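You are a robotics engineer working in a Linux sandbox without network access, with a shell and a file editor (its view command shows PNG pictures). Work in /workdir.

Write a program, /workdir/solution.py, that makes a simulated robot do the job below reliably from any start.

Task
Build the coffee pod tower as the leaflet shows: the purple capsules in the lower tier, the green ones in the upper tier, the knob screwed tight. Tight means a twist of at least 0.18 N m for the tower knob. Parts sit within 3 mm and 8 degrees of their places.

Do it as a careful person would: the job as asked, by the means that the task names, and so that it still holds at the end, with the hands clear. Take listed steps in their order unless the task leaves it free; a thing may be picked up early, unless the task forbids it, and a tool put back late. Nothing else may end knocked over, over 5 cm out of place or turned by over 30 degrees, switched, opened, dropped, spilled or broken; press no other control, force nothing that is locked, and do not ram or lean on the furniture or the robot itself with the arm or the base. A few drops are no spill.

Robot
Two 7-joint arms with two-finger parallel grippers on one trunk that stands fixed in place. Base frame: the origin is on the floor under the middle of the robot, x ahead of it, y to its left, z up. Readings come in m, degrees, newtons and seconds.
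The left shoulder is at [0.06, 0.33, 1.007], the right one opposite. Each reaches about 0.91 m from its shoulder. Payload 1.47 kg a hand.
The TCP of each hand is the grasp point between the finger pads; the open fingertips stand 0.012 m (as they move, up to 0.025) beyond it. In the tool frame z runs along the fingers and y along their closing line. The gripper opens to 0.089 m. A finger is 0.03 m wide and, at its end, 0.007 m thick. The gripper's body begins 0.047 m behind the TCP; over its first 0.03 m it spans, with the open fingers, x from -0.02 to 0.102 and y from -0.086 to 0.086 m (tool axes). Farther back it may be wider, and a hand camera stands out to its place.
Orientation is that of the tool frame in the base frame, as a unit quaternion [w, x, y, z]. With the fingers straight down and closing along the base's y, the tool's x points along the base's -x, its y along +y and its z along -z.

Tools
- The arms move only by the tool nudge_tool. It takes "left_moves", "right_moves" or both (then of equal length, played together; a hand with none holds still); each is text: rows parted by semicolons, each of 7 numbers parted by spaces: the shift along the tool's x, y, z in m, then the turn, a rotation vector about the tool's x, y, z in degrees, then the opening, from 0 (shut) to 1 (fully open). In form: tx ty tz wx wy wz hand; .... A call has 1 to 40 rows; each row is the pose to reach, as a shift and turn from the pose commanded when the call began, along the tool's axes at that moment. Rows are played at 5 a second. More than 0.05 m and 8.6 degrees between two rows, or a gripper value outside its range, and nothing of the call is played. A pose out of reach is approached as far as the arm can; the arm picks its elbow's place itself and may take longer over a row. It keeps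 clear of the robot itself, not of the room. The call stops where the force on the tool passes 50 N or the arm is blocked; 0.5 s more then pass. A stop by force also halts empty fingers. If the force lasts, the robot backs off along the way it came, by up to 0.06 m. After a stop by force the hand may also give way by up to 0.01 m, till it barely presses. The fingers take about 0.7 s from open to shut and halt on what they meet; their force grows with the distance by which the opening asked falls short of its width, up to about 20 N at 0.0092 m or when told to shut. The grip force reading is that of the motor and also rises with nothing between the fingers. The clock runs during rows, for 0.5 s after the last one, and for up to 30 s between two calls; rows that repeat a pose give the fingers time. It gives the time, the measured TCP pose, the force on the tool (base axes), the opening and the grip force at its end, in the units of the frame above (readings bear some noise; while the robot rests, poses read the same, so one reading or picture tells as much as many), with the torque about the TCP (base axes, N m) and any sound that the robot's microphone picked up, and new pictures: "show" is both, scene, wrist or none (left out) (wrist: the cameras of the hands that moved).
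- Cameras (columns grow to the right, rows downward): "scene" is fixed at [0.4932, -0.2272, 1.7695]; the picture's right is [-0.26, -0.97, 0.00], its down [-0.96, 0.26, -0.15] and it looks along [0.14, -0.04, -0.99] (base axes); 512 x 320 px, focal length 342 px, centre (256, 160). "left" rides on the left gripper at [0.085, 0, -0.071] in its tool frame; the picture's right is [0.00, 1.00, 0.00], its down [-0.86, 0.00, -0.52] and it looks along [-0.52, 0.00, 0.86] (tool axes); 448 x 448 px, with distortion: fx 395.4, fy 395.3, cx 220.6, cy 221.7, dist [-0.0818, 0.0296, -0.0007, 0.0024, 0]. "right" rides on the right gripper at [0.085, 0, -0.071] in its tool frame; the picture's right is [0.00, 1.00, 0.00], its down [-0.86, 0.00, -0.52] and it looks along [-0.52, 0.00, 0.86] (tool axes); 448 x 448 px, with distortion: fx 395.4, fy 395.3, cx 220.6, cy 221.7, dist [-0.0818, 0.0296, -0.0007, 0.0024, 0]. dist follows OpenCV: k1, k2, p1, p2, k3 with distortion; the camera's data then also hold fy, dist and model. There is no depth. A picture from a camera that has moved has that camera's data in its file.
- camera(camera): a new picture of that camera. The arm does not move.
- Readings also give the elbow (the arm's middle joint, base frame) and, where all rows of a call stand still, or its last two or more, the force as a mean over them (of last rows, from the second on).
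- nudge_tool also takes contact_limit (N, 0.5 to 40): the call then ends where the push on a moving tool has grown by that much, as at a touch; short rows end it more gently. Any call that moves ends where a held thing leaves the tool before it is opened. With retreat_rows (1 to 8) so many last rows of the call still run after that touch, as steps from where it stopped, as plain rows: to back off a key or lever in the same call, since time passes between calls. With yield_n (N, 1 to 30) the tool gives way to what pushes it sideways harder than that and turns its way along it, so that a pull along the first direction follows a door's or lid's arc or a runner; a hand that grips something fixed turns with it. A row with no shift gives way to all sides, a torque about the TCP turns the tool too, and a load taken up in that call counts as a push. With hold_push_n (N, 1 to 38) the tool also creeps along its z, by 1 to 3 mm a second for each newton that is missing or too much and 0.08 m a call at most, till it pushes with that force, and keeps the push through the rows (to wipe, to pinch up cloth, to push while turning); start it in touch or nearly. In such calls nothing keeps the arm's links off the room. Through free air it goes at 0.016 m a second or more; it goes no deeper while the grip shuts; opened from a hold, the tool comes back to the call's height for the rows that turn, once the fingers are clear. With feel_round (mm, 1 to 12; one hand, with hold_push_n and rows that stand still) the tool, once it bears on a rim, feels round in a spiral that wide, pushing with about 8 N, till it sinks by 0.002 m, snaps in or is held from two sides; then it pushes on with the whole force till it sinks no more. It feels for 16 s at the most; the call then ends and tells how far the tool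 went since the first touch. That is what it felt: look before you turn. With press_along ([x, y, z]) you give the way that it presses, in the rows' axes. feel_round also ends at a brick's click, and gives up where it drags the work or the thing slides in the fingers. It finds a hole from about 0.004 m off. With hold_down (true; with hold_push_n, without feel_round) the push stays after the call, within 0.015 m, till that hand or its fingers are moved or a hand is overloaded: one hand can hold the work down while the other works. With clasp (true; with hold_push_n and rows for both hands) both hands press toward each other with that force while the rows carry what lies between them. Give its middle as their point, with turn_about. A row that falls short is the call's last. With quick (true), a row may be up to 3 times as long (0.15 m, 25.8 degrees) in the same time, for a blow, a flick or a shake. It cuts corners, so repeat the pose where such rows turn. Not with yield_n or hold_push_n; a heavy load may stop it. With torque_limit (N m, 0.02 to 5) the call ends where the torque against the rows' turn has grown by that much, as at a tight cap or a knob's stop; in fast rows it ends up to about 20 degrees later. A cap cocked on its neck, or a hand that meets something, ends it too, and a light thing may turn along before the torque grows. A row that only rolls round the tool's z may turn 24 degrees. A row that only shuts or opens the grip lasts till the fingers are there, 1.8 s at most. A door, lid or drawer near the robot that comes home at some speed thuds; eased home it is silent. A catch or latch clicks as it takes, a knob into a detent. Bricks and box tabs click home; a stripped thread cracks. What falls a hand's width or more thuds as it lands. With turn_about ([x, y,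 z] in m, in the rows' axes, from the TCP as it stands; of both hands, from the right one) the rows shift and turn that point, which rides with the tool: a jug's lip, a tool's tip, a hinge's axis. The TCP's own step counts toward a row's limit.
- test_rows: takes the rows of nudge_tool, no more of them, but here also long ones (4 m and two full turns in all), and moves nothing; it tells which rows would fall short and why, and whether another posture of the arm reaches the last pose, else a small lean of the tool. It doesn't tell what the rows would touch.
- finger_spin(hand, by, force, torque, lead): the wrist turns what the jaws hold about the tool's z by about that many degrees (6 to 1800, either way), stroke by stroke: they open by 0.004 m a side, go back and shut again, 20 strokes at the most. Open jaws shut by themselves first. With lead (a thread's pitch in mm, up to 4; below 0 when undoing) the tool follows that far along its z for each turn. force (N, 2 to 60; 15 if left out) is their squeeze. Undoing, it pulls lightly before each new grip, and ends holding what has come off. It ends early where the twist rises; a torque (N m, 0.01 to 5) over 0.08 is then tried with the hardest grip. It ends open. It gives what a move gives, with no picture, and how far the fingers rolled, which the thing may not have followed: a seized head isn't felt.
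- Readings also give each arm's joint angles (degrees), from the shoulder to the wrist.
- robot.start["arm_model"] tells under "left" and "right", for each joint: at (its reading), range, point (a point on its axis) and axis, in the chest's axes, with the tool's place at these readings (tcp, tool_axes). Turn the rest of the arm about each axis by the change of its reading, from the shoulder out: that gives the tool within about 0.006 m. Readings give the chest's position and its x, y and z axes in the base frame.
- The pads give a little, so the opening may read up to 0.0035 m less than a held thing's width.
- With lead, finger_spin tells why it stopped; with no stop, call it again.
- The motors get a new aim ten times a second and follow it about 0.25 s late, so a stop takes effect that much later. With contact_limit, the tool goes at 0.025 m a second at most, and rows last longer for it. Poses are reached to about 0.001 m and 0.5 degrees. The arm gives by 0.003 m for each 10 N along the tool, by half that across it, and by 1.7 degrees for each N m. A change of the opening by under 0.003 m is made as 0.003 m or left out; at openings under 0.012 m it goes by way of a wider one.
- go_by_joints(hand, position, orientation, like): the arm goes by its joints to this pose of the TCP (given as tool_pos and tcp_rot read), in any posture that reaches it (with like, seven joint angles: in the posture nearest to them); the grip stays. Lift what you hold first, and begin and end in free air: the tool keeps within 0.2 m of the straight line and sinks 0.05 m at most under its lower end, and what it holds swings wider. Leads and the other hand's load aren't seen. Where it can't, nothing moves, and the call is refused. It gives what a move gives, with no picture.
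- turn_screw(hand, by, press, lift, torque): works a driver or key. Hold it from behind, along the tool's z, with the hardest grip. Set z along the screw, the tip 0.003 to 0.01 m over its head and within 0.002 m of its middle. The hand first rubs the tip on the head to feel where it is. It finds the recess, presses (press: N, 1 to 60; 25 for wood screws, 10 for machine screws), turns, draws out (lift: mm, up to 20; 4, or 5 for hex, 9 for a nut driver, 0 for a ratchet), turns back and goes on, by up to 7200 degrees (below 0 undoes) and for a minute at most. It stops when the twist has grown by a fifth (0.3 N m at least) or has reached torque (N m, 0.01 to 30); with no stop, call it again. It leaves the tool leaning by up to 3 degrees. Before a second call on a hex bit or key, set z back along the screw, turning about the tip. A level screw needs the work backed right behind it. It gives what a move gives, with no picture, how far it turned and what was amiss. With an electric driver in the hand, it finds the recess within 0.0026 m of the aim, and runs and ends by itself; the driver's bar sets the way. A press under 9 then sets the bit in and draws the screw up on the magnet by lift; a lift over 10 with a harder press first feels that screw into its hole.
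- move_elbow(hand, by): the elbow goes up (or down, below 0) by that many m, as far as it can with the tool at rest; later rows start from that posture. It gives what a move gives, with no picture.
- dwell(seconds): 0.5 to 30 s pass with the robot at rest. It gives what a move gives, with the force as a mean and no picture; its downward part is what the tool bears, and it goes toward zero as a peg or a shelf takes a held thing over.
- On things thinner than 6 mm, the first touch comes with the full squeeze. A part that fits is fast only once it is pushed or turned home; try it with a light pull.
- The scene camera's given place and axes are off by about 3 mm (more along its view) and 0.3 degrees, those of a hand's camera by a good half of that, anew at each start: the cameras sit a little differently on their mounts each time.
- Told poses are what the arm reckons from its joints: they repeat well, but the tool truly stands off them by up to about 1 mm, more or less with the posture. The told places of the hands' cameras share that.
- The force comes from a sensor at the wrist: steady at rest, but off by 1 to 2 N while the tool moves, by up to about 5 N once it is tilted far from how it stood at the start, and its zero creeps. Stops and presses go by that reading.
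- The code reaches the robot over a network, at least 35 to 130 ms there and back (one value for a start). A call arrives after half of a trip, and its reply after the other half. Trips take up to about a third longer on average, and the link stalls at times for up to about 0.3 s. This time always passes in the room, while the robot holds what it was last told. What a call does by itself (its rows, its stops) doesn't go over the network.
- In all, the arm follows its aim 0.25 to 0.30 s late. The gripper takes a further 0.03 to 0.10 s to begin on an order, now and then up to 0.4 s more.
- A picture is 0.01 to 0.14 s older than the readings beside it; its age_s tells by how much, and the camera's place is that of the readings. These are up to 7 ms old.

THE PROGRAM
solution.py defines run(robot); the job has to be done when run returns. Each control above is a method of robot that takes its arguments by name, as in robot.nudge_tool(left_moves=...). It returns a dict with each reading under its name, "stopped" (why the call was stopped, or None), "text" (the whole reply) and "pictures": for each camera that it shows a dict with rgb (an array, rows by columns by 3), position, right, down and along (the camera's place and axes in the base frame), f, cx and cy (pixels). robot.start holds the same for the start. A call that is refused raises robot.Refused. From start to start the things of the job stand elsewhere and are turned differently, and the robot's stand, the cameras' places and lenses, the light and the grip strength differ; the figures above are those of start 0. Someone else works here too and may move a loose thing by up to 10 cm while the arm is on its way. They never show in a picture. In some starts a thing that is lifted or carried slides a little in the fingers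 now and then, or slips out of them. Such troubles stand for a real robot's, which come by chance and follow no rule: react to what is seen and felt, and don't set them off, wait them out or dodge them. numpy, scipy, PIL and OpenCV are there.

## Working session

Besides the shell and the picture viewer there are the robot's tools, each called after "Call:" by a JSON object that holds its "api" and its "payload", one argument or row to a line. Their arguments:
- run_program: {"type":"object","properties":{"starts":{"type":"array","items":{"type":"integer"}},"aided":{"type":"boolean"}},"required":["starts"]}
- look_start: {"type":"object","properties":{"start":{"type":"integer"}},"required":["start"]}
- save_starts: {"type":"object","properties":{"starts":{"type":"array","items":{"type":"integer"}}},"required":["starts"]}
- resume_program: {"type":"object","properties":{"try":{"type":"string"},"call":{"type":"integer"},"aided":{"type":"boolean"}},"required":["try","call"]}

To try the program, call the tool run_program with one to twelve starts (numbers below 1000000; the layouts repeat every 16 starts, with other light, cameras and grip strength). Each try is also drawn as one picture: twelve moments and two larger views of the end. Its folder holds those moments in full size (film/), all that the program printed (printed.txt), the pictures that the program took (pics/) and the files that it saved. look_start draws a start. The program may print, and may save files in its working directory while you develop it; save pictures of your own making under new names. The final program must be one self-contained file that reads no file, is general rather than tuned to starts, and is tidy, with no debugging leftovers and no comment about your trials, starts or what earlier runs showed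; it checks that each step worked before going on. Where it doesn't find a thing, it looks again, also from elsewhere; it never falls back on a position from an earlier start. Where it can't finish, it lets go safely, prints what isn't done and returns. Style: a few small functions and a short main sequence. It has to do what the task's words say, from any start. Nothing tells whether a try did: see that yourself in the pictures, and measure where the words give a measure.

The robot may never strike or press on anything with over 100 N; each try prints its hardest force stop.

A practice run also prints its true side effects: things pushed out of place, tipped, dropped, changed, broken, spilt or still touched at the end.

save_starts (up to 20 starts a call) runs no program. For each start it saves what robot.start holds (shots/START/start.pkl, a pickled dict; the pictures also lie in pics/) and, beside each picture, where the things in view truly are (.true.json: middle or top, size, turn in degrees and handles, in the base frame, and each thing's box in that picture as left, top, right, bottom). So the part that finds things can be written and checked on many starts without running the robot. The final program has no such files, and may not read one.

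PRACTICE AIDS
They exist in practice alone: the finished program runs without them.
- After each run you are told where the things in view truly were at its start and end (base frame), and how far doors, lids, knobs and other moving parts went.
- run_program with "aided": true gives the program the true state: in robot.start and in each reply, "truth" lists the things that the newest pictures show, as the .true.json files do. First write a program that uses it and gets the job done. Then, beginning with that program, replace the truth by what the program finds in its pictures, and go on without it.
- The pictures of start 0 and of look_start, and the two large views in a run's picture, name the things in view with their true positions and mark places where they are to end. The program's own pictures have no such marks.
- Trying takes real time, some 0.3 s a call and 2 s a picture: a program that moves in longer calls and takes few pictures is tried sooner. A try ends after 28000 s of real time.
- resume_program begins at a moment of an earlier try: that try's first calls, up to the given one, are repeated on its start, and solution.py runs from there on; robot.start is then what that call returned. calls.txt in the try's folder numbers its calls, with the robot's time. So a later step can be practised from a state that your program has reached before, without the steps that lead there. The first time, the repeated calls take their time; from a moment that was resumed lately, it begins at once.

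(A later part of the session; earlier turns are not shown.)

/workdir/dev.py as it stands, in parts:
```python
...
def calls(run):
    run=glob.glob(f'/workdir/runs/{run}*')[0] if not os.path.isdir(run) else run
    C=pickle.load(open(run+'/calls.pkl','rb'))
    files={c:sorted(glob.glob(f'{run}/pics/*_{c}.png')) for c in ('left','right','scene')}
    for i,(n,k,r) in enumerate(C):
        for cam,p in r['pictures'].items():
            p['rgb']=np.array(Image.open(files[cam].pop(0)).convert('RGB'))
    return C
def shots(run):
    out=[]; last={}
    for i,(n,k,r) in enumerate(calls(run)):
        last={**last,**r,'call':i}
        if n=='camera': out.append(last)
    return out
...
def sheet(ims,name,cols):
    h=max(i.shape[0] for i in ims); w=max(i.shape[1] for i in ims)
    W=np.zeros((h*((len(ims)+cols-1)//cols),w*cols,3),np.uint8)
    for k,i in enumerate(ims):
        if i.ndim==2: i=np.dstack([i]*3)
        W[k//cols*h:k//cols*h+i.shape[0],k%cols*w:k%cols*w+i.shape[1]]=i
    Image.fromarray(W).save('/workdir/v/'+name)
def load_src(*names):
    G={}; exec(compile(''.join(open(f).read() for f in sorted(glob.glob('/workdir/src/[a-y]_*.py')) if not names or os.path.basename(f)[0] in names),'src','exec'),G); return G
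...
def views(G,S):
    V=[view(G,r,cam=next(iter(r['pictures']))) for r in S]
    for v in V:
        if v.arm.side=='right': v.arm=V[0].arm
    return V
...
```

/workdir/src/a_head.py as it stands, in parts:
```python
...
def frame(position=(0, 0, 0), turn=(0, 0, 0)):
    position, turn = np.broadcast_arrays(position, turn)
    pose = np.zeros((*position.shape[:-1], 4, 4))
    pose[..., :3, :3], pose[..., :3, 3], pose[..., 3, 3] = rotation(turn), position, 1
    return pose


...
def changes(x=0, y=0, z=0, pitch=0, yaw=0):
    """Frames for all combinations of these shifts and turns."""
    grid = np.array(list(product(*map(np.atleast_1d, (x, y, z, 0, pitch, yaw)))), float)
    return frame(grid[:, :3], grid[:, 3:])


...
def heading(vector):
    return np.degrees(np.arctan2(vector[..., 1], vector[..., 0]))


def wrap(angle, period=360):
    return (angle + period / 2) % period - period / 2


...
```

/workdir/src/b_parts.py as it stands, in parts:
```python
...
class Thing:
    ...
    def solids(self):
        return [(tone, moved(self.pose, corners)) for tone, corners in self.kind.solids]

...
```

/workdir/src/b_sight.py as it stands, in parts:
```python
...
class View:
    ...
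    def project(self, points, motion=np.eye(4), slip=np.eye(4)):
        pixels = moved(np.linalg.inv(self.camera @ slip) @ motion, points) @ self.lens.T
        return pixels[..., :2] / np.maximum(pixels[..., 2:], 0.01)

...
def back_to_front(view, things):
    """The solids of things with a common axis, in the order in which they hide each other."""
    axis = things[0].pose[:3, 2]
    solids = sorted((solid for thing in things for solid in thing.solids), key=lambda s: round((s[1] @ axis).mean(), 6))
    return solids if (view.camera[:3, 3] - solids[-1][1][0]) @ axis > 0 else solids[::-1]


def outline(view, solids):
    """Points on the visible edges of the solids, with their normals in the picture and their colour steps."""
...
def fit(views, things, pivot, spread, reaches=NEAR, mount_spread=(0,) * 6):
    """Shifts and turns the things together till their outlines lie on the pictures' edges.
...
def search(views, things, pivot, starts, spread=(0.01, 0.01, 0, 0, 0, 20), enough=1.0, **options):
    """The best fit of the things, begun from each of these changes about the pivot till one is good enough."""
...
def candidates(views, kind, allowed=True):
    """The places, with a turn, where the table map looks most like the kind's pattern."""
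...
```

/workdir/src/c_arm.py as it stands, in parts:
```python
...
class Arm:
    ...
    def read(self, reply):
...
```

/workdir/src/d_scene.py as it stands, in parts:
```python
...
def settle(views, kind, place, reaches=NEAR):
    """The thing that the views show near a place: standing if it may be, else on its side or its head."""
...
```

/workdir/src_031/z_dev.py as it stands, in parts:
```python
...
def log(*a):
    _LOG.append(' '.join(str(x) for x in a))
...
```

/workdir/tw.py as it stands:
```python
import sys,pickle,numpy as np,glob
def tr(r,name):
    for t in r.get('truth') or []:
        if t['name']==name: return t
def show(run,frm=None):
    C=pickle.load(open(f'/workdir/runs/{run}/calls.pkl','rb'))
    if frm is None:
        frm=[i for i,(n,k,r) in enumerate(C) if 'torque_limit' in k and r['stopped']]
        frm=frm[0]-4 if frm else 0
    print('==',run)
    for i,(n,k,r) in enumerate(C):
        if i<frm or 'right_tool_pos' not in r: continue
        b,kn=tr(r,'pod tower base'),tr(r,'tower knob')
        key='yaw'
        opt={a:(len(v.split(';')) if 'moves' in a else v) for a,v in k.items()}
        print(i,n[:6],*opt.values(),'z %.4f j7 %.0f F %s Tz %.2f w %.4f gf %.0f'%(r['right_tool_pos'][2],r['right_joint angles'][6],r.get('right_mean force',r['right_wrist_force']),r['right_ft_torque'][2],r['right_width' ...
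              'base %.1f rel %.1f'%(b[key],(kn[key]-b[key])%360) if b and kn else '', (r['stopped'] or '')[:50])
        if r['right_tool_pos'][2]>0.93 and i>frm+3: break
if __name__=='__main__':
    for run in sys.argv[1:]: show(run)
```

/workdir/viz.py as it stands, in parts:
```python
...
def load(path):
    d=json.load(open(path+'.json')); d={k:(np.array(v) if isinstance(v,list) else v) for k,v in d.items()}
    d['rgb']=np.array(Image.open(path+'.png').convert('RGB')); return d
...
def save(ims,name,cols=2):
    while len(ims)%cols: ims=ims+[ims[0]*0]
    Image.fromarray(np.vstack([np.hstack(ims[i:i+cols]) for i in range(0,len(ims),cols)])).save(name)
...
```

```bash
cd /workdir; python3 lg.py '033_*' | cut -c1-260 | head -80; cat tw2.py
```

```text
== 033_start200
  base [ 0.615  -0.1999  0.74  ] 21.388674167367633 0.7291454101167759 mount [-1.3529  1.6857  1.5922] [np.float64(0.72), np.float64(0.76), np.float64
  stock -0.466 [('lea', 747, -230, 1, 0.7), ('lab', 510, 165, 1, 0.6), ('tie', 646, -364, 1, 0.66), ('tie', 612, -19, 1, 0.6), ('pur', 445, -45, 1, 0.
#40 tie L(-1,1 0.68) g10/40 H(0.4,-0.5,-0.0 r-0,-0 0.73) T(-0.5,0.1,0 0.96) p41/40 d25.3 d-0.5 T(-5.5,-1.1,-1 0.65) V(-0.1,-0.0,0 0.62)
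#60 pur L(1,0 0.88) g6/0 H(0.1,-0.5,0.8 r0,-2 0.84) T(-0.1,-0.4,-0 0.73) p-7/0 d1.0 T(0.5,0.3,-0 0.74) V(0.1,0.1,-0 0.84)
#78 pur L(-0,-1 0.88) g77/10 H(-0.9,-0.2,1.1 r0,-1 0.81) T(-0.1,0.2,-0 0.80) p81/10 d0.6 T(-0.1,-0.2,0 0.74) V(0.6,-0.8,-0 0.89)
#96 pur L(-0,-1 0.82) g0/-20 H(0.4,-0.4,1.0 r-0,-0 0.68) T(-0.1,-0.3,0 0.61) p-48/-20 d0.7 T(0.4,-0.1,0 0.65) V(0.1,0.0,0 0.84)
#115 pur L(-0,-1 0.85) g46/0 H(-1.2,-0.6,-0.3 r0,0 0.82) T(0.0,-0.1,-0 0.70) p60/0 d0.5 T(0.2,-0.1,-0 0.70) V(0.0,-0.6,0 0.82)
#132 spa L(-0,-0 0.76) g59/0 H(1.9,-0.1,-1.2 r2,0 0.85) T(-0.1,0.3,0 0.71) p80/-2 d57.8 d0.0 T(0.3,-0.2,0 0.72) V(0.0,-0.4,1 0.72)
#151 tie L(-1,-1 0.80) g77/0 H(0.8,-0.1,1.1 r0,-0 0.70) T(-0.7,-0.4,-1 0.65) p100/0 d0.7 T(0.1,0.3,1 0.65) V(-0.1,-0.0,0 0.64)
#166 gre L(0,1 0.79) g75/-20 H(0.9,-0.2,-6.1 r-0,2 0.76) T(-0.1,-0.5,0 0.57) p78/-20 d0.2 T(0.5,0.0,0 0.56) V(0.1,-0.0,-0 0.75)
#182 gre L(1,2 0.83) g6/-10 H(-0.4,-0.6,1.0 r0,1 0.84) T(0.1,0.9,0 0.67) p0/-10 d-0.0 T(-0.1,0.7,0 0.60) V(-0.7,0.2,-0 0.79)
#199 gre L(1,-0 0.82) g23/-10 H(-1.4,-0.0,0.8 r0,1 0.81) T(0.0,-1.1,0 0.48) p79/-10 d0.1 T(0.0,1.6,0 0.59) V(0.3,0.1,2 0.83)
#216 gre L(1,1 0.78) g-19/-20 H(-0.8,-0.5,1.0 r0,1 0.66) T(0.2,-0.9,-1 0.47) p-50/-20 d0.4 T(-0.5,0.9,0 0.54) V(-0.2,0.1,1 0.67)
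#233 kno L(1,1 0.70) g-90/-30 H(1.6,-0.3,1.5 r0,1 0.76) p-101/60 L(-1,-1 0.79) g-97/0 H(-0.1,-0.1,1.4 r1,0 0.85) T(0.5,-0.2,0 0.59) p73/-1 d4.2
  turned [  0.6085  -0.1992   0.9026 -83.1875   0.7615] 2.1
  pulled [  0.6085  -0.1993   0.9026 -83.3492   0.7608] -2.1 T(-1.1,1.0,1 0.57) V(-0.1,-1.4,-1 0.82)
#284 scr T(0.4,-0.1,-1 0.62)
  review 8 [ 0.2051 -0.3348  0.7563] 0.85
  review 9 [ 0.24   -0.0309  0.784 ] 0.82
  review 10 [0.7829 0.6673 0.7853] 0.83
  review 11 [-0.3851  0.3237  0.76  ] 0.84
  review 12 [-0.5237 -0.8516 -7.0339] 0.76
real time 1268.4455888271332
== 033_start201
  base [ 0.6433 -0.184   0.74  ] 0.9767497379669972 0.7700631207217017 mount [-0.0159 -0.4716 -3.4973] [np.float64(0.81), np.float64(0.78), np.float64
  stock -0.464 [('lea', 861, -148, 1, 0.81), ('lab', 609, 164, 1, 0.69), ('tie', 737, -368, 1, 0.74), ('tie', 680, -18, 1, 0.69), ('pur', 433, -39, 1,
#33 tie L(-1,-1 0.75) g84/40 H(0.1,0.0,-0.1 r0,0 0.78) T(-0.3,-0.3,0 0.94) p40/40 d-0.1 T(0.3,0.2,-0 0.81) V(0.1,-0.1,0 0.79)
#50 pur L(-1,-0 0.86) g49/0 H(-1.3,0.1,1.3 r-0,-0 0.82) T(-0.1,-0.6,-0 0.88) p50/0 d1.5 T(-0.2,0.1,-0 0.83) V(-0.4,-0.4,-1 0.90)
#66 pur L(-1,0 0.94) g-8/20 H(-0.5,0.5,1.8 r0,0 0.84) T(0.5,0.4,0 0.77) p-39/20 d0.9 T(-0.1,0.2,-0 0.80) V(0.2,-0.0,0 0.96)
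#83 pur L(-0,1 0.85) g-51/0 H(-0.8,-0.3,0.1 r0,-1 0.87) T(0.8,0.1,0 0.78) p-118/0 d0.6 T(-0.3,-0.2,0 0.76) V(0.9,-0.3,-0 0.90)
#101 pur L(1,0 0.89) g-94/0 H(-0.0,0.4,-0.3 r-0,1 0.76) T(-0.5,-0.1,0 0.69) p-49/0 d0.8 T(0.2,0.1,-0 0.72) V(-0.6,0.7,0 0.91)
#117 spa L(1,0 0.80) g-48/0 H(2.5,0.4,-1.6 r1,1 0.86) T(-0.2,0.2,0 0.64) p-40/-1 d57.8 d41.1 d-1.2 T(0.2,-0.3,-0 0.67) V(-0.2,0.2,0 0.73)
#136 tie L(-1,1 0.71) g-41/20 H(0.5,0.4,0.1 r-1,-0 0.80) T(0.1,0.4,1 0.66) p-27/21 d27.7 d0.5 T(-0.1,0.4,-0 0.71) V(0.0,-0.0,-0 0.73)
#154 gre L(-0,-0 0.89) g40/10 H(-0.6,0.7,0.1 r0,0 0.82) T(-0.2,-0.6,0 0.70) p-18/10 d0.0 T(-0.0,-0.2,-1 0.76) V(0.0,-0.0,-0 0.89)
#174 gre L(-1,-0 0.83) g54/-10 H(-0.6,-0.4,0.5 r0,2 0.86) T(-0.1,-0.3,0 0.77) p58/-10 d-0.4 T(-0.3,1.0,1 0.67) V(-0.1,-0.1,1 0.85)
#189 gre L(-0,-0 0.83) g50/0 H(-0.8,0.4,0.9 r0,-1 0.81) T(-0.0,-0.7,-0 0.57) p-18/0 d0.4 T(0.1,0.7,-0 0.67) V(-0.6,0.3,0 0.87)
#207 gre L(-0,-0 0.87) g15/0 H(0.4,-0.1,0.5 r-0,0 0.83) T(-0.5,-0.8,-0 0.70) p40/0 d0.5 T(0.3,-0.3,0 0.70) V(-0.1,-0.3,-0 0.88)
#223 kno L(1,-1 0.69) g77/-30 H(1.9,-0.2,1.9 r-0,-1 0.76) p61/60 L(1,-0 0.71) g61/0 H(-0.4,-0.1,1.1 r-0,-1 0.81) T(-0.1,0.2,0 0.72) p74/0 d0.4
  turned [  0.6436  -0.1825   0.9027 -82.4582  -0.4852] 2.7
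  pulled [  0.6434  -0.1825   0.9027 -82.1349  -0.485 ] -3.3 T(0.3,0.5,0 0.66) V(-0.0,-0.4,1 0.81)
#265 scr T(-0.4,0.5,-5 0.60)
  review 8 [ 0.2137 -0.0785  0.9261] 0.88
  review 9 [1.0273 0.6258 1.0624] 0.85
  review 10 [-0.239   0.785   1.0852] 0.89
  review 11 [-0.3685 -0.7338  0.862 ] 0.90
  review 12 [ 0.2299  0.1231 -6.8542] 0.79
real time 1168.952620267868
== 033_start202
  base [ 0.5297 -0.2093  0.74  ] 11.65864637417582 0.7478537971751822 mount [0.1606 0.6333 3.5233] [np.float64(0.77), np.float64(0.75), np.float64(0.7
  stock -0.51 [('lea', 818, -116, 1, 0.73), ('lab', 561, 115, 1, 0.59), ('tie', 681, -38, 1, 0.69), ('tie', 673, -427, 1, 0.69), ('pur', 440, -18, 1, 
#38 tie L(-1,-1 0.62) g91/40 H(-0.2,-0.8,-2.7 r0,0 0.77) T(0.4,-0.4,-1 0.96) p90/40 d44.0 d0.3 T(-1.9,-0.8,-0 0.82) V(0.0,-0.1,0 0.80)
#57 pur L(-0,-2 0.85) g61/0 H(-0.3,-0.5,1.2 r1,-0 0.82) T(-0.2,0.3,0 0.86) p61/-1 d1.3 T(-0.2,0.2,-0 0.77) V(0.3,0.0,0 0.86)
#75 pur L(-2,-0 0.82) g-18/0 H(-0.4,-0.3,1.0 r0,-1 0.87) T(-0.3,0.9,0 0.78) p-17/0 d1.2 T(0.4,-0.4,-0 0.71) V(0.5,-0.6,-0 0.90)
#92 pur L(-1,-1 0.83) g69/0 H(-0.0,-1.5,1.2 r0,-0 0.82) T(-0.2,-0.1,0 0.73) p71/0 d1.2 T(0.6,-0.1,0 0.74) V(0.1,0.2,0 0.91)
#109 pur L(-0,-1 0.83) g62/-20 H(-2.4,0.1,-1.1 r-0,1 0.62) T(-0.5,0.3,0 0.73) p-29/-20 d3.5 T(-0.4,0.1,0 0.67) V(-1.8,1.0,-0 0.86)
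#126 spa L(-2,0 0.82) g-12/0 H(1.2,-0.3,-1.2 r1,-0 0.82) T(0.1,-0.0,-0 0.65) p-8/-1 d70.7 d47.7 d-0.9 T(0.2,0.1,0 0.67) V(-0.9,0.0,-0 0.80)
#145 tie L(-0,-1 0.64) g-4/10 H(0.4,0.1,1.1 r-0,-0 0.74) T(-0.0,0.2,-0 0.82) p-38/10 d38.8 d0.3 T(-0.8,-0.3,-0 0.63) V(-0.0,0.0,-0 0.69)
#162 gre L(-0,0 0.91) g-47/0 H(-1.0,0.2,0.1 r0,1 0.85) T(0.6,-0.0,-0 0.64) p-99/0 d0.5 T(-0.3,0.4,-1 0.63) V(-0.1,-0.1,0 0.85)
#178 gre L(-0,-0 0.87) g-15/-20 H(0.6,0.2,1.0 r-0,0 0.79) T(-0.9,-0.2,0 0.66) p-9/-20 d0.6 T(0.3,1.0,-1 0.52) V(0.4,-0.0,0 0.78)
#197 gre L(0,-3 0.86) g67/-10 H(0.2,-0.8,1.1 r1,2 0.83) T(0.3,-0.3,0 0.53) p68/-11 d0.1 T(0.5,0.3,0 0.64) V(0.0,-0.0,1 0.85)
#217 gre L(-1,-1 0.76) g61/0 H(-1.0,-1.0,1.3 r1,-1 0.85) T(-0.5,-1.6,0 0.54) p61/-1 d0.3 T(0.2,0.9,-0 0.47) V(-0.1,-1.7,-0 0.82)
#232 kno L(0,-0 0.73) g-93/-20 p-52/-20 L(-5,-1 0.68) L(-0,-0 0.71) g-52/50 H(1.1,-0.4,-0.6 r1,-3 0.82) p3/-41 L(-1,-0 0.73) g-4/0 H(-1.6,-0.6,1.7 r0,-2 0.83) T(0.2,-0.6,-1 0.49) p74/0 d0.8
  turned [  0.5271  -0.2091   0.9029 -81.6495   0.1103] 3.5
  pulled [  0.5271  -0.2091   0.9029 -81.6495   0.1103] -2.1999999999999997 T(0.5,-0.0,-0 0.57) V(-0.4,-0.9,1 0.80)
#295 scr T(-2.1,-1.5,-2 0.54)
  review 8 [-1.1525 -0.6535  1.2222] 0.86
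  review 9 [ 0.3455 -0.0887  0.9018] 0.85
  review 10 [0.6412 0.7112 0.5669] 0.83
  review 11 [ 0.1208 -0.4758  1.0117] 0.85
  review 12 [-0.2488 -0.9326 -6.8437] 0.75
real time 1254.0946276187897
== 033_start203
  base [ 0.6227 -0.2086  0.74  ] 59.40079254398217 0.7567681197898742 mount [-1.4414  0.2914 -1.4284] [np.float64(0.78), np.float64(0.72), np.float64(
  stock -0.464 [('lea', 865, -182, 1, 0.81), ('lab', 610, 164, 1, 0.56), ('tie', 732, -388, 1, 0.7), ('tie', 636, -36, 1, 0.62), ('pur', 424, -62, 1, 
#37 tie L(-0,-1 0.64) g102/40 H(-0.7,0.4,1.3 r-0,0 0.76) T(-0.3,-0.0,0 0.96) p58/40 d89.2 d0.4 T(0.2,-0.2,-0 0.75) V(0.1,0.1,-0 0.72)
#56 pur L(-1,-0 0.84) g130/-20 H(-0.9,0.4,1.2 r0,0 0.78) T(-0.2,0.1,-0 0.78) p69/-20 d0.8 T(-0.1,0.0,-0 0.79) V(-0.3,0.0,0 0.88)
#75 pur L(0,-1 0.86) g107/0 H(-0.9,0.7,0.4 r0,1 0.82) T(0.9,-0.0,0 0.81) p118/0 d1.1 T(-0.0,-0.3,-0 0.70) V(0.7,0.7,1 0.86)
#92 pur L(0,1 0.88) g28/0 H(0.7,0.3,0.8 r0,1 0.86) T(-0.1,0.9,-0 0.74) p28/0 d0.7 T(0.0,0.1,-0 0.72) V(0.1,-0.0,0 0.88)
#114 pur L(-0,-1 0.83) g48/0 H(0.1,0.8,-0.0 r-0,1 0.82) T(0.0,-0.1,0 0.68) p98/0 d1.2 T(-0.2,-0.2,-0 0.71) V(0.0,-0.3,-0 0.89)
import sys,pickle,glob,numpy as np
from tw import tr
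for d in sorted(sum((glob.glob('/workdir/runs/'+a) for a in sys.argv[1:]),[])):
    C=pickle.load(open(d+'/calls.pkl','rb')); out=[]; n=0; prev=None
    for i,(nm,k,r) in enumerate(C):
        b,kn=tr(r,'pod tower base'),tr(r,'tower knob'); rel=(kn['yaw']-b['yaw']) if b and kn else np.nan
        if 'torque_limit' in k:
            n+=1
            if r['stopped'] or k['torque_limit']>0.1:
                r2=C[i+1][2]; b2,k2=tr(r2,'pod tower base'),tr(r2,'tower knob'); rel2=(k2['yaw']-b2['yaw']) if b2 and k2 else np.nan
                out.append('%d:lim%.2f %s j%.0f T%.2f gf%.0f knob%+.0f%+.0f b%+.0f'%(n,k['torque_limit'],'STOP' if r['stopped'] else 'end',r['right_joint angles'][6]-j,r['right_ft_torque'][2],r['right_gripper_force'],-((prev-rel)%360 if k['torque_limit']<0.1 else (prev-rel+180)%360-180),(rel2-rel+180)%360-180,(b['yaw']-pb) if b else np.nan))
        if 'right_joint angles' in r: j=r['right_joint angles'][6]; prev=rel; pb=b['yaw'] if b else np.nan
    print(d[-12:],' | '.join(out))Traceback (most recent call last):
  File "/workdir/lg.py", line 27, in <module>
    print('==',d.split('/')[-1]); print('\n'.join(out))
                                  ~~~~~^^^^^^^^^^^^^^^^
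BrokenPipeError: [Errno 32] Broken pipe
```

View /workdir/runs/033_start214/film.png

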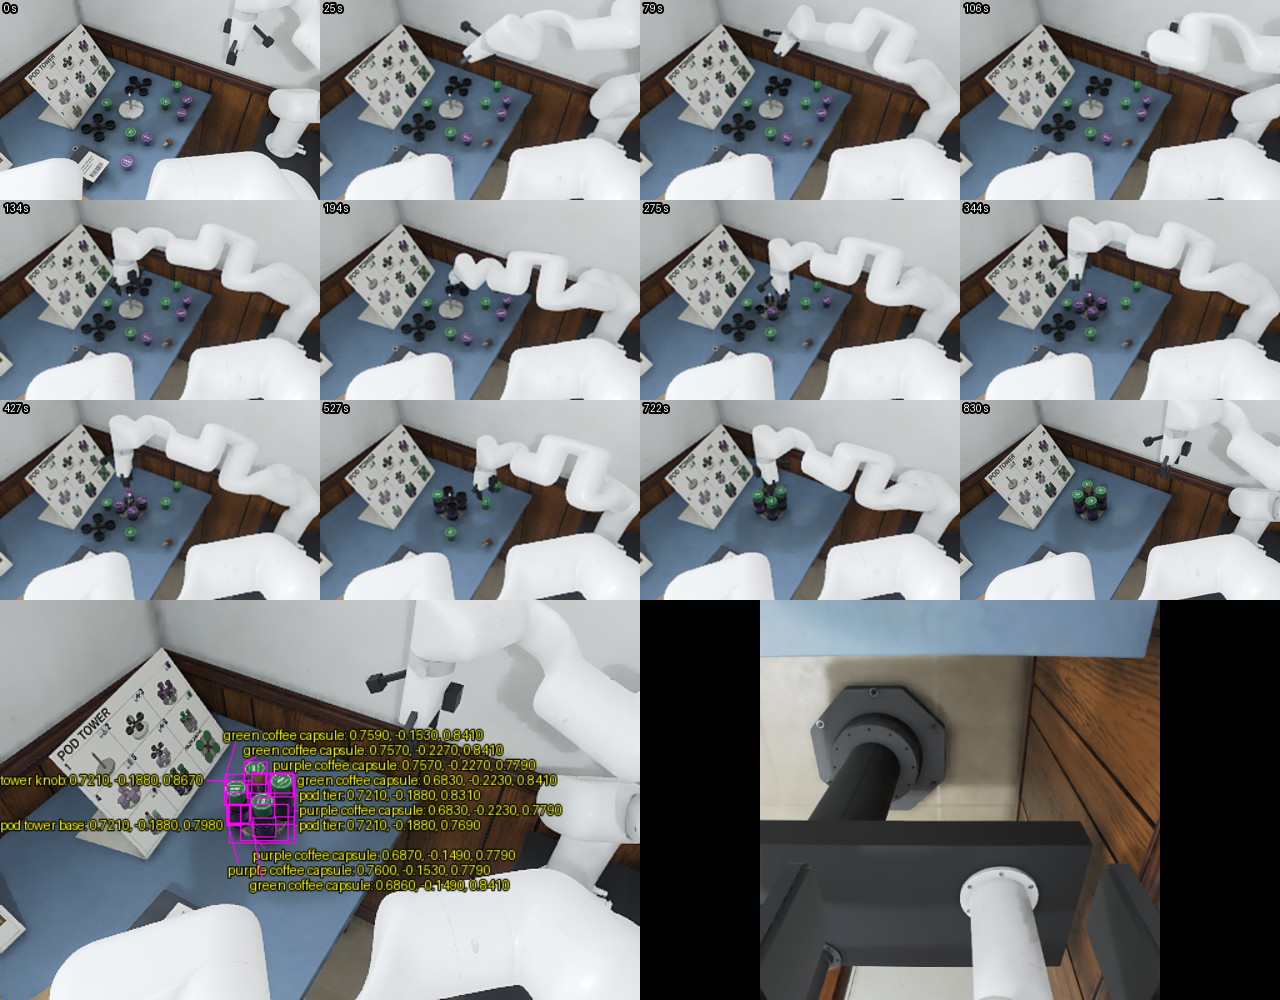

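```bash
cd /workdir && python3 tw2.py '033_*' | cut -c1-330; grep -B6 -A2 FAILED runs/033_start214/log.txt | cut -c1-260; cat > off.py <<'EOF'
import pickle,glob,sys,numpy as np
np.set_printoptions(precision=1,suppress=True,linewidth=200)
for d in sorted(sum((glob.glob('/workdir/runs/'+a) for a in sys.argv[1:]),[])):
    C=pickle.load(open(d+'/calls.pkl','rb'))
    last=max((i for i,(n,k,r) in enumerate(C) if 'torque_limit' in k),default=None)
    if last is None: continue
    T={}
    for n,k,r in C[last+2:]:
        for t in r.get('truth',[]):
            c=np.array(t['centre']); T[(t['name'],*np.round(c/0.02).astype(int))]=t
    T=list(T.values())
    b=[t for t in T if t['name']=='pod tower base']
    if not b: print(d[-12:],'no base',[t['name'] for t in T]); continue
    b=b[0]; bc=np.array(b['centre']); tiers=sorted([t for t in T if t['name']=='pod tier'],key=lambda t:t['centre'][2])
    def off(t,ref):
        v=np.array(t['centre'])[:2]-np.array(ref['centre'])[:2]; a=np.radians(ref['yaw']+45+np.arange(4)*90)
        return np.linalg.norm(v-0.0527*np.c_[np.cos(a),np.sin(a)],axis=1).min()*1000
    caps=[t for t in T if 'capsule' in t['name']]
    print(d[-12:],'vs base',np.array([off(t,b) for t in caps]),'vs tier',np.array([off(t,tiers[-1 if 'green' in t['name'] else 0]) for t in caps]),'tier yaw',[round((t['yaw']-b['yaw']+45)%90-45,1) for t in tiers])
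print(b)
EOF
python3 off.py '031_*' '032_*' '028_*'
```

```text
033_start200 9:lim0.08 STOP j79 T-0.08 gf28 knob+nan+nan b+nan | 10:lim0.32 STOP j17 T-0.17 gf28 knob+nan+nan b+nan
033_start201 9:lim0.08 STOP j85 T-0.08 gf28 knob+nan+nan b+nan | 10:lim0.32 STOP j21 T-0.09 gf28 knob+nan+nan b+nan
033_start202 9:lim0.08 STOP j74 T-0.05 gf26 knob+nan+nan b+nan | 10:lim0.32 STOP j24 T-0.18 gf27 knob+nan+nan b+nan
033_start203 9:lim0.08 STOP j80 T-0.08 gf28 knob+nan+nan b+nan | 10:lim0.32 STOP j22 T-0.19 gf29 knob+nan+nan b+nan
033_start204 9:lim0.08 STOP j77 T-0.10 gf25 knob+nan+nan b+nan | 10:lim0.32 STOP j27 T-0.18 gf25 knob+nan+nan b+nan
033_start205 9:lim0.08 STOP j78 T-0.02 gf28 knob+nan+nan b+nan | 10:lim0.32 STOP j21 T-0.12 gf28 knob+nan+nan b+nan
033_start206 9:lim0.08 STOP j87 T-0.04 gf27 knob+nan+nan b+nan | 10:lim0.32 STOP j17 T-0.19 gf28 knob+nan+nan b+nan
033_start207 9:lim0.08 STOP j87 T-0.04 gf22 knob+nan+nan b+nan | 10:lim0.32 STOP j17 T-0.12 gf23 knob+nan+nan b+nan
033_start208 9:lim0.08 STOP j86 T-0.07 gf28 knob+nan+nan b+nan | 10:lim0.32 STOP j26 T-0.24 gf28 knob+nan+nan b+nan
033_start212 9:lim0.08 STOP j102 T-0.05 gf24 knob+nan+nan b+nan | 10:lim0.32 STOP j28 T-0.13 gf25 knob+nan+nan b+nan
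033_start213 9:lim0.08 STOP j78 T-0.10 gf21 knob+nan+nan b+nan | 10:lim0.32 STOP j31 T-0.13 gf20 knob+nan+nan b+nan
033_start214 9:lim0.08 STOP j81 T-0.01 gf28 knob+nan+nan b+nan | 10:lim0.32 STOP j22 T-0.07 gf28 knob+nan+nan b+nan
  pick look tier [ 0.7778 -0.3406  0.74  ] shift [-1.2575  0.1844] 0.64
#45 nudge 2 t 83.5 [0.7705, -0.3428, 0.8302] [-149, -51, 136, 89, 73, 39, -64] ey -0.2309 F -0.1 w 0.0355 
  grasp [ 0.7706 -0.3428  0.78   16.7341 30.    ]
#46 nudge 13 3 t 86.7 [0.7702, -0.343, 0.7798] [-150, -56, 139, 88, 79, 35, -69] ey -0.2301 F 0.1 w 0.0355 
#47 nudge 1 t 87.7 [0.7701, -0.3431, 0.7798] [-150, -56, 139, 88, 79, 35, -69] ey -0.2301 F 0.1 w 0.0221 
#48 nudge 20 t 89.8 [0.7525, -0.3227, 0.9401] [-140, -42, 124, 88, 57, 50, -50] ey -0.224 F -0.1 w 0.0092 ['heard: thud', 'stopped in row 6 (right hand): the held thing left the tool; the commanded pose is now the measured one']
FAILED stopped in row 6 (right hand): the held thing left the tool; the commanded pose is now the measured one
#49 nudge 1 t 90.6 [0.7525, -0.3229, 0.9403] [-140, -42, 124, 88, 57, 50, -50] ey -0.224 F 0.1 w 0.0092 
#50 nudge 13 t 93.8 [0.4, -0.2599, 1.0799] [-56, -44, 45, 121, 29, 92, -18] ey -0.164 F 0.1 w 0.0092 
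/028_start20 vs base [2.  2.4 2.  1.  3.  3.1 1.  3.1] vs tier [0.8 0.6 0.8 0.9 2.2 1.4 0.9 1.4] tier yaw [2.0, 2.0]
031_start113 vs base [1.5 1.5 2.1 1.8 1.5 0.8 1.3 1.5] vs tier [0.6 0.6 1.2 1.2 1.5 0.8 1.3 1.5] tier yaw [-1.0, 0.0]
031_start114 vs base [1.9 0.5 1.1 0.5 1.2 1.5 1.1 1.1] vs tier [1.1 1.1 0.6 1.2 1.2 1.5 1.1 1.1] tier yaw [-1.0, 0.0]
031_start115 vs base [1.1 1.2 0.4 1.  1.8 1.  0.4 0.4] vs tier [0.6 1.2 1.  1.1 1.8 1.  0.4 0.4] tier yaw [0.0, 0.0]
031_start117 vs base [0.2 1.6 1.2 1.2 0.2 0.2 0.9 1.5] vs tier [1.2 1.2 1.5 1.6 0.2 0.2 0.9 1.5] tier yaw [0.0, 0.0]
031_start118 vs base [0.9 0.9 0.9 0.9 1.9 2.8 1.  0.9] vs tier [0.9 0.9 0.9 0.9 1.7 2.2 1.3 0.3] tier yaw [0.0, 1.0]
031_start119 vs base [0.4 1.6 0.6 1.8 1.4 0.4 1.6 1. ] vs tier [0.6 1.8 1.4 0.9 1.6 1.4 1.4 1.1] tier yaw [1.0, 0.0]
031_start120 vs base [0.4 2.2 3.2 1.8 1.2 1.8 1.3 2.1] vs tier [1.9 0.5 1.4 2.2 0.8 1.8 0.4 1.5] tier yaw [2.0, 1.0]
031_start122 vs base [1.5 1.5 1.5 2.5 2.5 2.1 1.5 1.5] vs tier [0.7 0.7 0.7 1.7 0.7 0.7 1.7 0.7] tier yaw [1.0, 1.0]
031_start123 vs base [2.1 1.9 1.2 2.1 0.9 2.1 0.9 2.1] vs tier [1.2 1.  0.7 1.7 0.3 1.7 0.3 1.2] tier yaw [1.0, 1.0]
031_start126 vs base [1.5 1.5 1.5 0.8 0.8 2.1 0.8 1.5] vs tier [1.5 0.7 2.5 1.6 0.8 2.1 0.8 1.5] tier yaw [0.0, 0.0]
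031_start135 vs base [1.7 1.7 1.  1.3 0.7 1.3 1.3 0.7] vs tier [1.1 0.7 0.3 0.7 0.7 1.3 1.3 0.7] tier yaw [0.0, 0.0]
032_start112 vs base [0.3 0.3 1.5 0.8 0.3 0.3 1.4 0.8] vs tier [0.9 0.9 0.6 1.7 1.  1.  0.6 0.4] tier yaw [-1.0, 1.0]
{'name': 'pod tower base', 'centre': [0.716, -0.302, 0.798], 'size': [0.116, 0.116, 0.117], 'yaw': -100.0, 'tilt': 0, 'foot_top_z': [0.74, 0.857]}
```

```bash
cd /workdir && python3 -c "
from PIL import Image
im=Image.open('start0/pics/000_scene.png'); print(im.size)
im.resize((im.width*3,im.height*3),Image.LANCZOS).save('v/s0.png')
im=Image.open('runs/033_start214/film.png').crop((190,700,370,880)).resize((900,900),Image.LANCZOS).save('v/e.png')
"; ls start0 start0/pics runs/033_start214/film; python3 - <<'EOF'
import json,glob
f=glob.glob('/workdir/shots/0/pics/*scene*.true.json')[0]
d=json.load(open(f)); print(type(d)); print(json.dumps(d)[:2500])
EOF
```

```text
(512, 320)
runs/033_start214/film:
00_0s.png
01_25s.png
02_79s.png
03_106s.png
04_134s.png
05_194s.png
06_275s.png
07_344s.png
08_427s.png
09_527s.png
10_722s.png
11_830s.png

start0:
pics

start0/pics:
000_left.json
000_left.png
000_right.json
000_right.png
000_scene.json
000_scene.png
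<class 'dict'>
{"time_s": 0.0, "things": [{"name": "pod tower base", "centre": [0.72, -0.282, 0.799], "size": [0.116, 0.116, 0.117], "yaw": -94.0, "tilt": 0, "foot_top_z": [0.74, 0.857], "box": [235, 116, 273, 154]}, {"name": "pod tier", "centre": [0.796, -0.11, 0.755], "size": [0.121, 0.121, 0.03], "yaw": 0.0, "tilt": 0, "foot_top_z": [0.74, 0.77], "box": [171, 103, 216, 148]}, {"name": "purple coffee capsule", "centre": [0.491, -0.078, 0.762], "size": [0.05, 0.05, 0.045], "yaw": 42.0, "tilt": 0, "foot_top_z": [0.74, 0.785], "box": [196, 218, 214, 236]}, {"name": "purple coffee capsule", "centre": [0.623, -0.043, 0.762], "size": [0.05, 0.05, 0.045], "yaw": -92.0, "tilt": 0, "foot_top_z": [0.74, 0.785], "box": [174, 176, 192, 194]}, {"name": "purple coffee capsule", "centre": [0.535, -0.287, 0.762], "size": [0.05, 0.05, 0.045], "yaw": -79.0, "tilt": 0, "foot_top_z": [0.74, 0.785], "box": [263, 184, 281, 202]}, {"name": "purple coffee capsule", "centre": [0.512, -0.507, 0.762], "size": [0.05, 0.05, 0.045], "yaw": 110.0, "tilt": 0, "foot_top_z": [0.74, 0.785], "box": [338, 173, 357, 190]}, {"name": "pod tier", "centre": [0.79, -0.462, 0.755], "size": [0.121, 0.121, 0.03], "yaw": -99.0, "tilt": 0, "foot_top_z": [0.74, 0.77], "box": [284, 78, 326, 120]}, {"name": "green coffee capsule", "centre": [0.482, -0.431, 0.762], "size": [0.05, 0.05, 0.045], "yaw": -173.0, "tilt": 0, "foot_top_z": [0.74, 0.785], "box": [317, 189, 334, 207]}, {"name": "green coffee capsule", "centre": [0.46, -0.185, 0.762], "size": [0.05, 0.05, 0.045], "yaw": -18.0, "tilt": 0, "foot_top_z": [0.74, 0.785], "box": [236, 219, 253, 237]}, {"name": "green coffee capsule", "centre": [0.641, -0.459, 0.762], "size": [0.05, 0.05, 0.045], "yaw": 140.0, "tilt": 0, "foot_top_z": [0.74, 0.785], "box": [311, 135, 328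, 152]}, {"name": "green coffee capsule", "centre": [0.593, -0.129, 0.762], "size": [0.05, 0.05, 0.045], "yaw": 164.0, "tilt": 0, "foot_top_z": [0.74, 0.785], "box": [205, 179, 223, 196]}, {"name": "spacer sleeve", "centre": [0.607, -0.211, 0.756], "size": [0.022, 0.022, 0.032], "yaw": -52.0, "tilt": 0, "foot_top_z": [0.74, 0.772], "box": [237, 172, 245, 181]}, {"name": "tower knob", "centre": [0.6, -0.358, 0.755], "size": [0.03, 0.03, 0.043], "yaw": 150.0, "tilt": 90, "foot_top_z": [0.74, 0.77], "box": [285, 158, 295, 174]}, {"name": "label", "centre": [0.66, 0.065, 0.815], "size": [0.095, 0.095, 0.0], "yaw": -90.0, "tilt": 0, "foot_top_z": [0.814, 0.816], "box": [119, 161, 160, 202]}, {"name": "label f
```

View /workdir/v/s0.png

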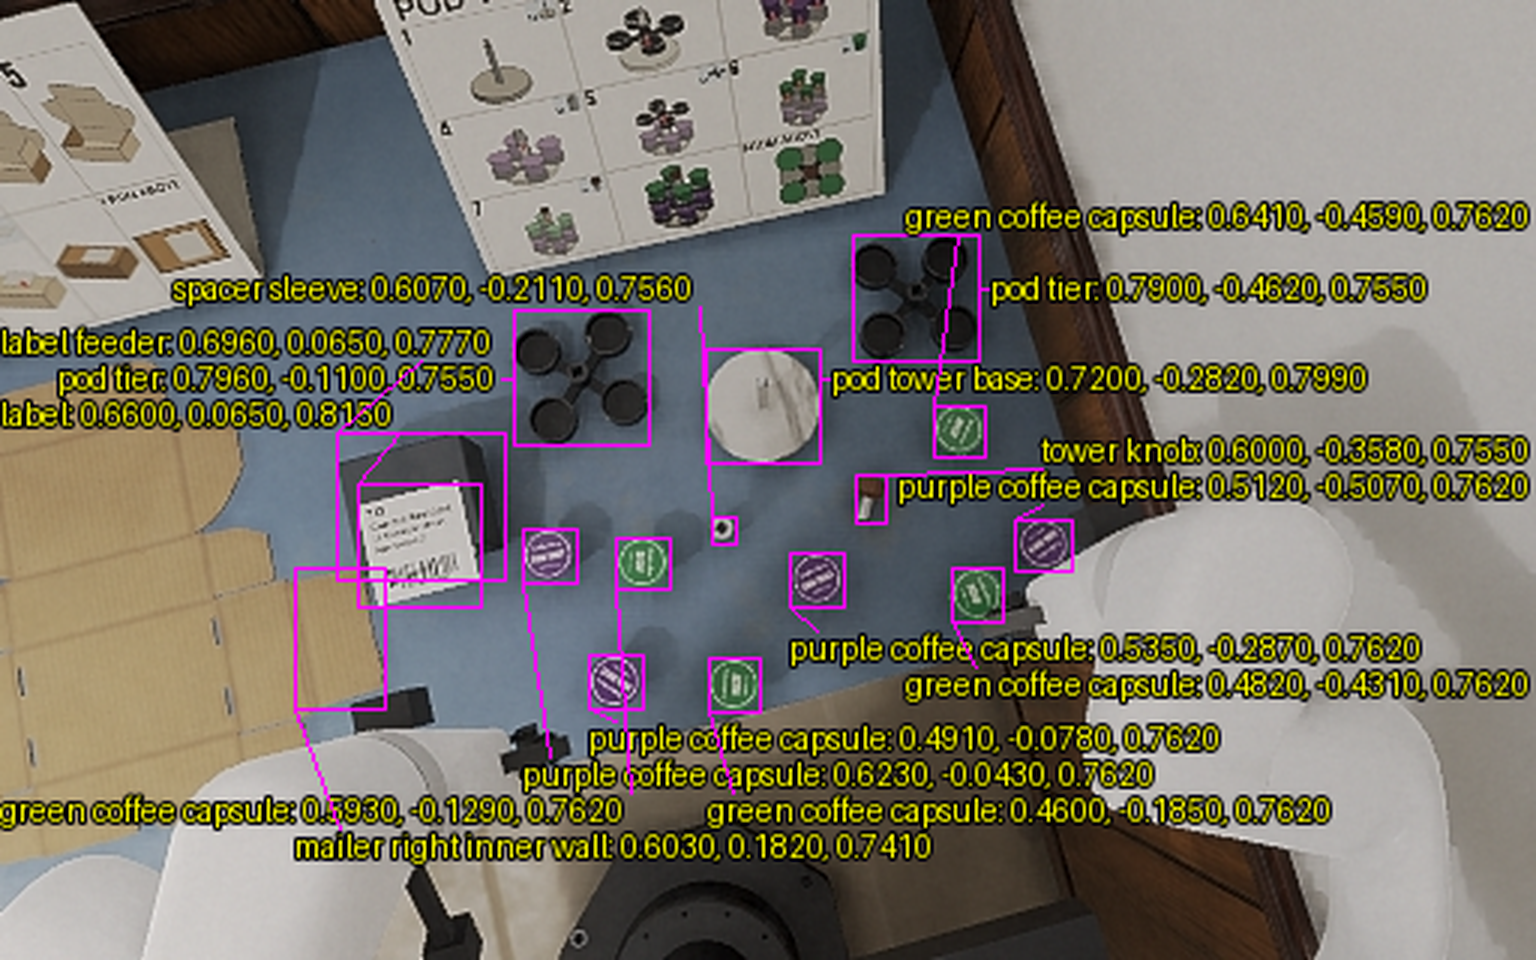

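```bash
cd /workdir && cat > ty.py <<'EOF'
import pickle,glob,sys,numpy as np
for d in sorted(sum((glob.glob('/workdir/runs/'+a) for a in sys.argv[1:]),[])):
    C=pickle.load(open(d+'/calls.pkl','rb')); L=open(d+'/log.txt').read().split('\n')
    marks={}; cur=0
    for l in L:
        if l.startswith('#'): cur=int(l[1:].split()[0])
        if l.startswith('STEP'): marks[cur+1]=l[5:8]
    out=[]; prev=None
    for i,(n,k,r) in enumerate(C):
        if i in marks: out.append('|'+marks[i])
        T=r.get('truth',[]); b=[t for t in T if t['name']=='pod tower base']
        if not b: continue
        b=b[0]; tiers={int(t['centre'][2]>0.8):t for t in T if t['name']=='pod tier' and np.hypot(*(np.array(t['centre'])-b['centre'])[:2])<0.004 and min(abs(t['centre'][2]-0.769),abs(t['centre'][2]-0.831))<0.003}
        s=(b['yaw'],*[(tiers[j]['yaw']-b['yaw']+45)%90-45 if j in tiers else (prev[j+1] if prev else None) for j in (0,1)])
        if s!=prev: out.append('#%d b%d:'%(i,s[0])+','.join('%+d'%x for x in s[1:] if x is not None))
        prev=s
    est=[l for l in L if l.startswith('  base')][-1].split(']')[1].split()[0]
    print(d[-12:],'est %.1f'%float(est),' '.join(out))
EOF
python3 ty.py '031_*' '032_*' '028_*' | cut -c1-700
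```

```text
/028_start18 est 2.6 #0 b92: |tie #53 b92:+0 |pur |pur |pur |pur |pur |pur |pur |pur |pur |pur |pur |pur |pur
/028_start20 est 11.6 #0 b11: |tie #49 b11:+1 |pur |pur |pur |pur |pur |pur |spa |tie |tie #382 b11:+1,+2 |gre |gre #416 b11:+1,+1 |gre |gre #450 b11:+1,+2 |kno |scr #541 b9:+2,+2
/028_start22 est -1.1 #0 b-92: |tie #46 b-92:+0 |pur |pur |pur |pur |pur |spa |spa |spa |spa |spa |spa |spa |spa |spa
/028_start23 est -3.5 #0 b86: |tie #52 b86:+1 |pur |pur |pur |pur |pur |pur |pur |pur |pur |pur |pur |pur |pur
/028_start25 est -0.8 #0 b-90: |tie #57 b-90:-1 |pur |pur |pur |pur |pur |spa |spa |spa |spa |spa |spa |spa |spa |spa
/028_start26 est 9.9 #0 b9: |tie #52 b9:+0 |pur |pur |pur |pur |pur |pur |spa |tie #325 b9:+0,-1 #326 b9:+0,+0 |gre |gre |gre |gre |gre |gre |gre |gre |gre |gre |gre
031_start112 est 3.3 #0 b-94: #29 b-95:
031_start113 est -5.2 #0 b175: |tie #50 b175:-1 |pur |pur |pur |pur |spa |tie #149 b175:-1,-1 |gre |gre #182 b175:-1,+0 |gre |gre |kno |scr #299 b174:+0,+1 #307 b180:-1,+0
031_start114 est 1.6 #0 b92: |tie #47 b92:+0 |pur |pur #80 b92:-1 |pur |pur |spa |tie #142 b92:-1,+0 |gre |gre #172 b92:-1,+1 |gre #190 b92:-1,+0 |gre |kno |scr #293 b91:+0,+0 #317 b93:-1,+0 #321 b92:-1,+0
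031_start115 est 3.7 #0 b-87: |tie #47 b-87:+1 |pur |pur |pur |pur |spa #129 b-88:+1 |tie #146 b-88:+1,+0 |gre |gre |gre #194 b-88:+1,+1 |gre #211 b-88:+1,+0 |kno |scr #295 b-88:+0,+0 #307 b-89:+1,+0 #311 b-91:+0,+0
031_start117 est 77.1 #0 b-103: |tie |tie #129 b-103:+0 |pur |pur |pur |pur |spa |tie #263 b-103:+0,+0 |gre |gre |gre |gre |gre |kno |scr #452 b-103:-1,+0 #464 b-104:+0,+1 #476 b-103:+0,+0 #480 b-104:+0,+0
031_start118 est -1.5 #0 b-92: |tie #50 b-92:+0 |pur |pur |pur |pur |spa |tie #201 b-92:+0,-1 |gre |gre #233 b-92:+0,+0 |gre |gre #263 b-92:+0,+1 |kno |scr #349 b-93:-1,+0 #353 b-94:+0,+1
031_start119 est -3.6 #0 b86: |tie #50 b86:+1 #51 b86:+0 |pur |pur |pur |pur |spa |tie #158 b86:+0,-1 #159 b86:+0,+0 |gre |gre |gre |gre |kno |scr #320 b85:+1,+0
031_start120 est 21.6 #0 b110: |tie #54 b110:+2 |pur |pur |pur |pur |spa |tie #152 b110:+2,+2 |gre #167 b110:+2,+1 |gre |gre #198 b110:+2,+2 #199 b110:+2,+1 |gre |kno |scr #304 b109:+2,+2 #308 b109:+2,+1
031_start122 est 9.8 #0 b9: |tie #50 b7:+0 |pur |pur |pur #100 b7:+1 |pur |spa |tie #152 b7:+1,+1 |gre |gre |gre |gre |kno #300 b8:+0,+0 |scr #318 b7:+1,+1 #326 b7:+0,+1 #334 b8:+0,+0 #338 b7:+1,+1 #346 b9:+1,+1 #350 b7:+1,+1
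031_start123 est 58.9 #0 b-122: |tie #53 b-122:+1 |pur |pur |pur |pur |spa #136 b-121:+1 |tie #157 b-121:+1,+2 |gre |gre |gre #207 b-121:+1,+1 |gre |kno |scr #279 b-122:+2,+2 #300 b-122:+1,+1 #316 b-125:+1,+1
031_start126 est 51.6 #0 b141: |tie #48 b141:+1 |pur |pur |pur |pur |spa |tie #139 b141:+1,+0 |gre #154 b141:+1,+1 |gre |gre |gre |kno #258 b141:+0,+1 |scr #326 b141:+0,+0
031_start135 est -4.3 #0 b86: |tie #49 b86:+0 |pur |pur |pur |pur |spa |tie #152 b86:+0,+0 |gre |gre |gre |gre |kno |scr #325 b83:+0,+0 #329 b82:+0,+0
032_start112 est 82.1 #0 b-95: #43 b-96: #44 b-97: #45 b-98: |tie #105 b-98:+0 #107 b-98:+0,+0 |pur #123 b-98:-1,+0 |pur |pur |pur |spa |tie #214 b-100:+0,+0 #215 b-100:+0,+1 |gre #231 b-100:+0,+0 |gre |gre #266 b-100:+0,+1 |gre |kno |scr #391 b-100:-1,+1
```

```bash
cd /workdir && cat by.py | head -30; cat > by2.py <<'EOF'
# base yaw estimate against truth
from dev import *
import sys,types
G=load_src(); g=types.SimpleNamespace(**G)
TRUE=dict(enumerate([-94,175,92,-87,11,-103,-92,86,110,-90,9,-122,-88,-94,141,76]))
def load():
    if os.path.exists('v/by2.pkl'): return pickle.load(open('v/by2.pkl','rb'))
    D=[]
    for d in sorted(glob.glob('runs/03[13]_*')+glob.glob('runs/028_*')):
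        n=int(d.split('start')[1]); L=open(d+'/log.txt').read().split('\n'); i=[k for k,l in enumerate(L) if l.startswith('  base')][0]
        if L[i+1].startswith('FAILED'): continue
        S=shots(d)[:10]; V=views(G,S); arm=V[0].arm
        base=max((g.settle(V[:6],g.BASE,p) for _,p in g.candidates(V[:6],g.BASE)[:3]),key=lambda t:t.support); sl=(0.01,0.01,0,0,0,0)
        base,=g.fit(V[:6],[base],base.pose,sl,mount_spread=g.MOUNT_SPREAD)
        base,=g.fit(V,[base],base.pose,sl,mount_spread=g.MOUNT_SPREAD)
        base,=g.search(V[6:],[base],base.pose,g.changes(yaw=range(0,90,15)),(0.001,0.001,0,0,0,10),reaches=(3,3,2,2))
        base,=g.fit(V,[base],base.pose,(0.01,0.01,0,0,0,5),(3,3,2,2),g.MOUNT_SPREAD)
        D.append((n,S,arm.mount,base.pose)); print(n,g.wrap(g.heading(base.pose[:3,0])-TRUE[n%16],90),flush=True)
    pickle.dump(D,open('v/by2.pkl','wb')); return D
D=load()
def ctx():
    for n,S,m,p in D:
        V=views(G,S); V[0].arm.mount=m.copy(); yield n,V,p
EOF
OMP_NUM_THREADS=1 python3 by2.py | awk '{printf "%s(%d):%.1f ", $1,$1%16,$2}'
```

```text
import sys,pickle,numpy as np
from tw import tr
for run in sys.argv[1:]:
    C=pickle.load(open(f'/workdir/runs/{run}/calls.pkl','rb')); last=None; out=[]
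    for i,(n,k,r) in enumerate(C):
        b=tr(r,'pod tower base')
        if not b or 'right_tool_pos' not in r: continue
        if last is not None and abs((b['yaw']-last+180)%360-180)>=2:
            tag='S' if 'torque_limit' in k else 'P' if 'hold_push_n' in k else 'C' if 'contact_limit' in k else 'm%d'%len(k.get('right_moves','').split(';'))
            out.append('%d%s %+d F(%.1f,%.1f,%.1f)'%(i,tag,(b['yaw']-last+180)%360-180,*r['right_wrist_force']))
        last=b['yaw']
    print(run,'; '.join(out))
18(2):0.6 20(4):0.6 22(6):0.9 23(7):0.5 25(9):-0.8 26(10):0.9 113(1):-0.2 114(2):-0.4 115(3):0.7 117(5):0.0 118(6):0.5 119(7):0.4 120(8):1.6 122(10):0.8 123(11):0.9 126(14):0.6 135(7):-0.3 200(8):1.4 201(9):1.0 202(10):2.7 203(11):1.4 204(12):-0.0 205(13):0.5 206(14):1.7 207(15):-1.9 208(0):-0.2 212(4):-0.7 213(5):-1.2 214(6):0.1 
```

```bash
cd /workdir && cat > by3.py <<'EOF'
from by2 import *
ims=[]
for n,V,p in ctx():
    if n not in (202,207,120): continue
    p=g.frame(p[:3,3],g.UP*TRUE[n%16])
    for v in V[6:]:
        sol=g.back_to_front(v,[g.Thing(g.BASE,p)]); P,N,St=g.outline(v,sol); uv=v.project(P)
        post=v.project(np.vstack([c for t,c in g.Thing(g.BASE,p).solids[2:]])); m=(post.min(0)+post.max(0))/2; h=(post.max(0)-post.min(0)).max()/2+8; size=380; S=size/2/h
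        im=cv2.warpAffine(v.rgb.clip(0,255).astype(np.uint8),np.array([[S,0,(h-m[0])*S],[0,S,(h-m[1])*S]]),(size,size),flags=cv2.INTER_CUBIC)
        for q in ((uv-m+h)*S)[::2]: cv2.circle(im,tuple(np.round(q*16).astype(int)),12,(255,0,0),-1,cv2.LINE_AA,4)
        ims.append(im)
sheet(ims,'post.png',4)
EOF
python3 by3.py
```

```text
(no output)
```

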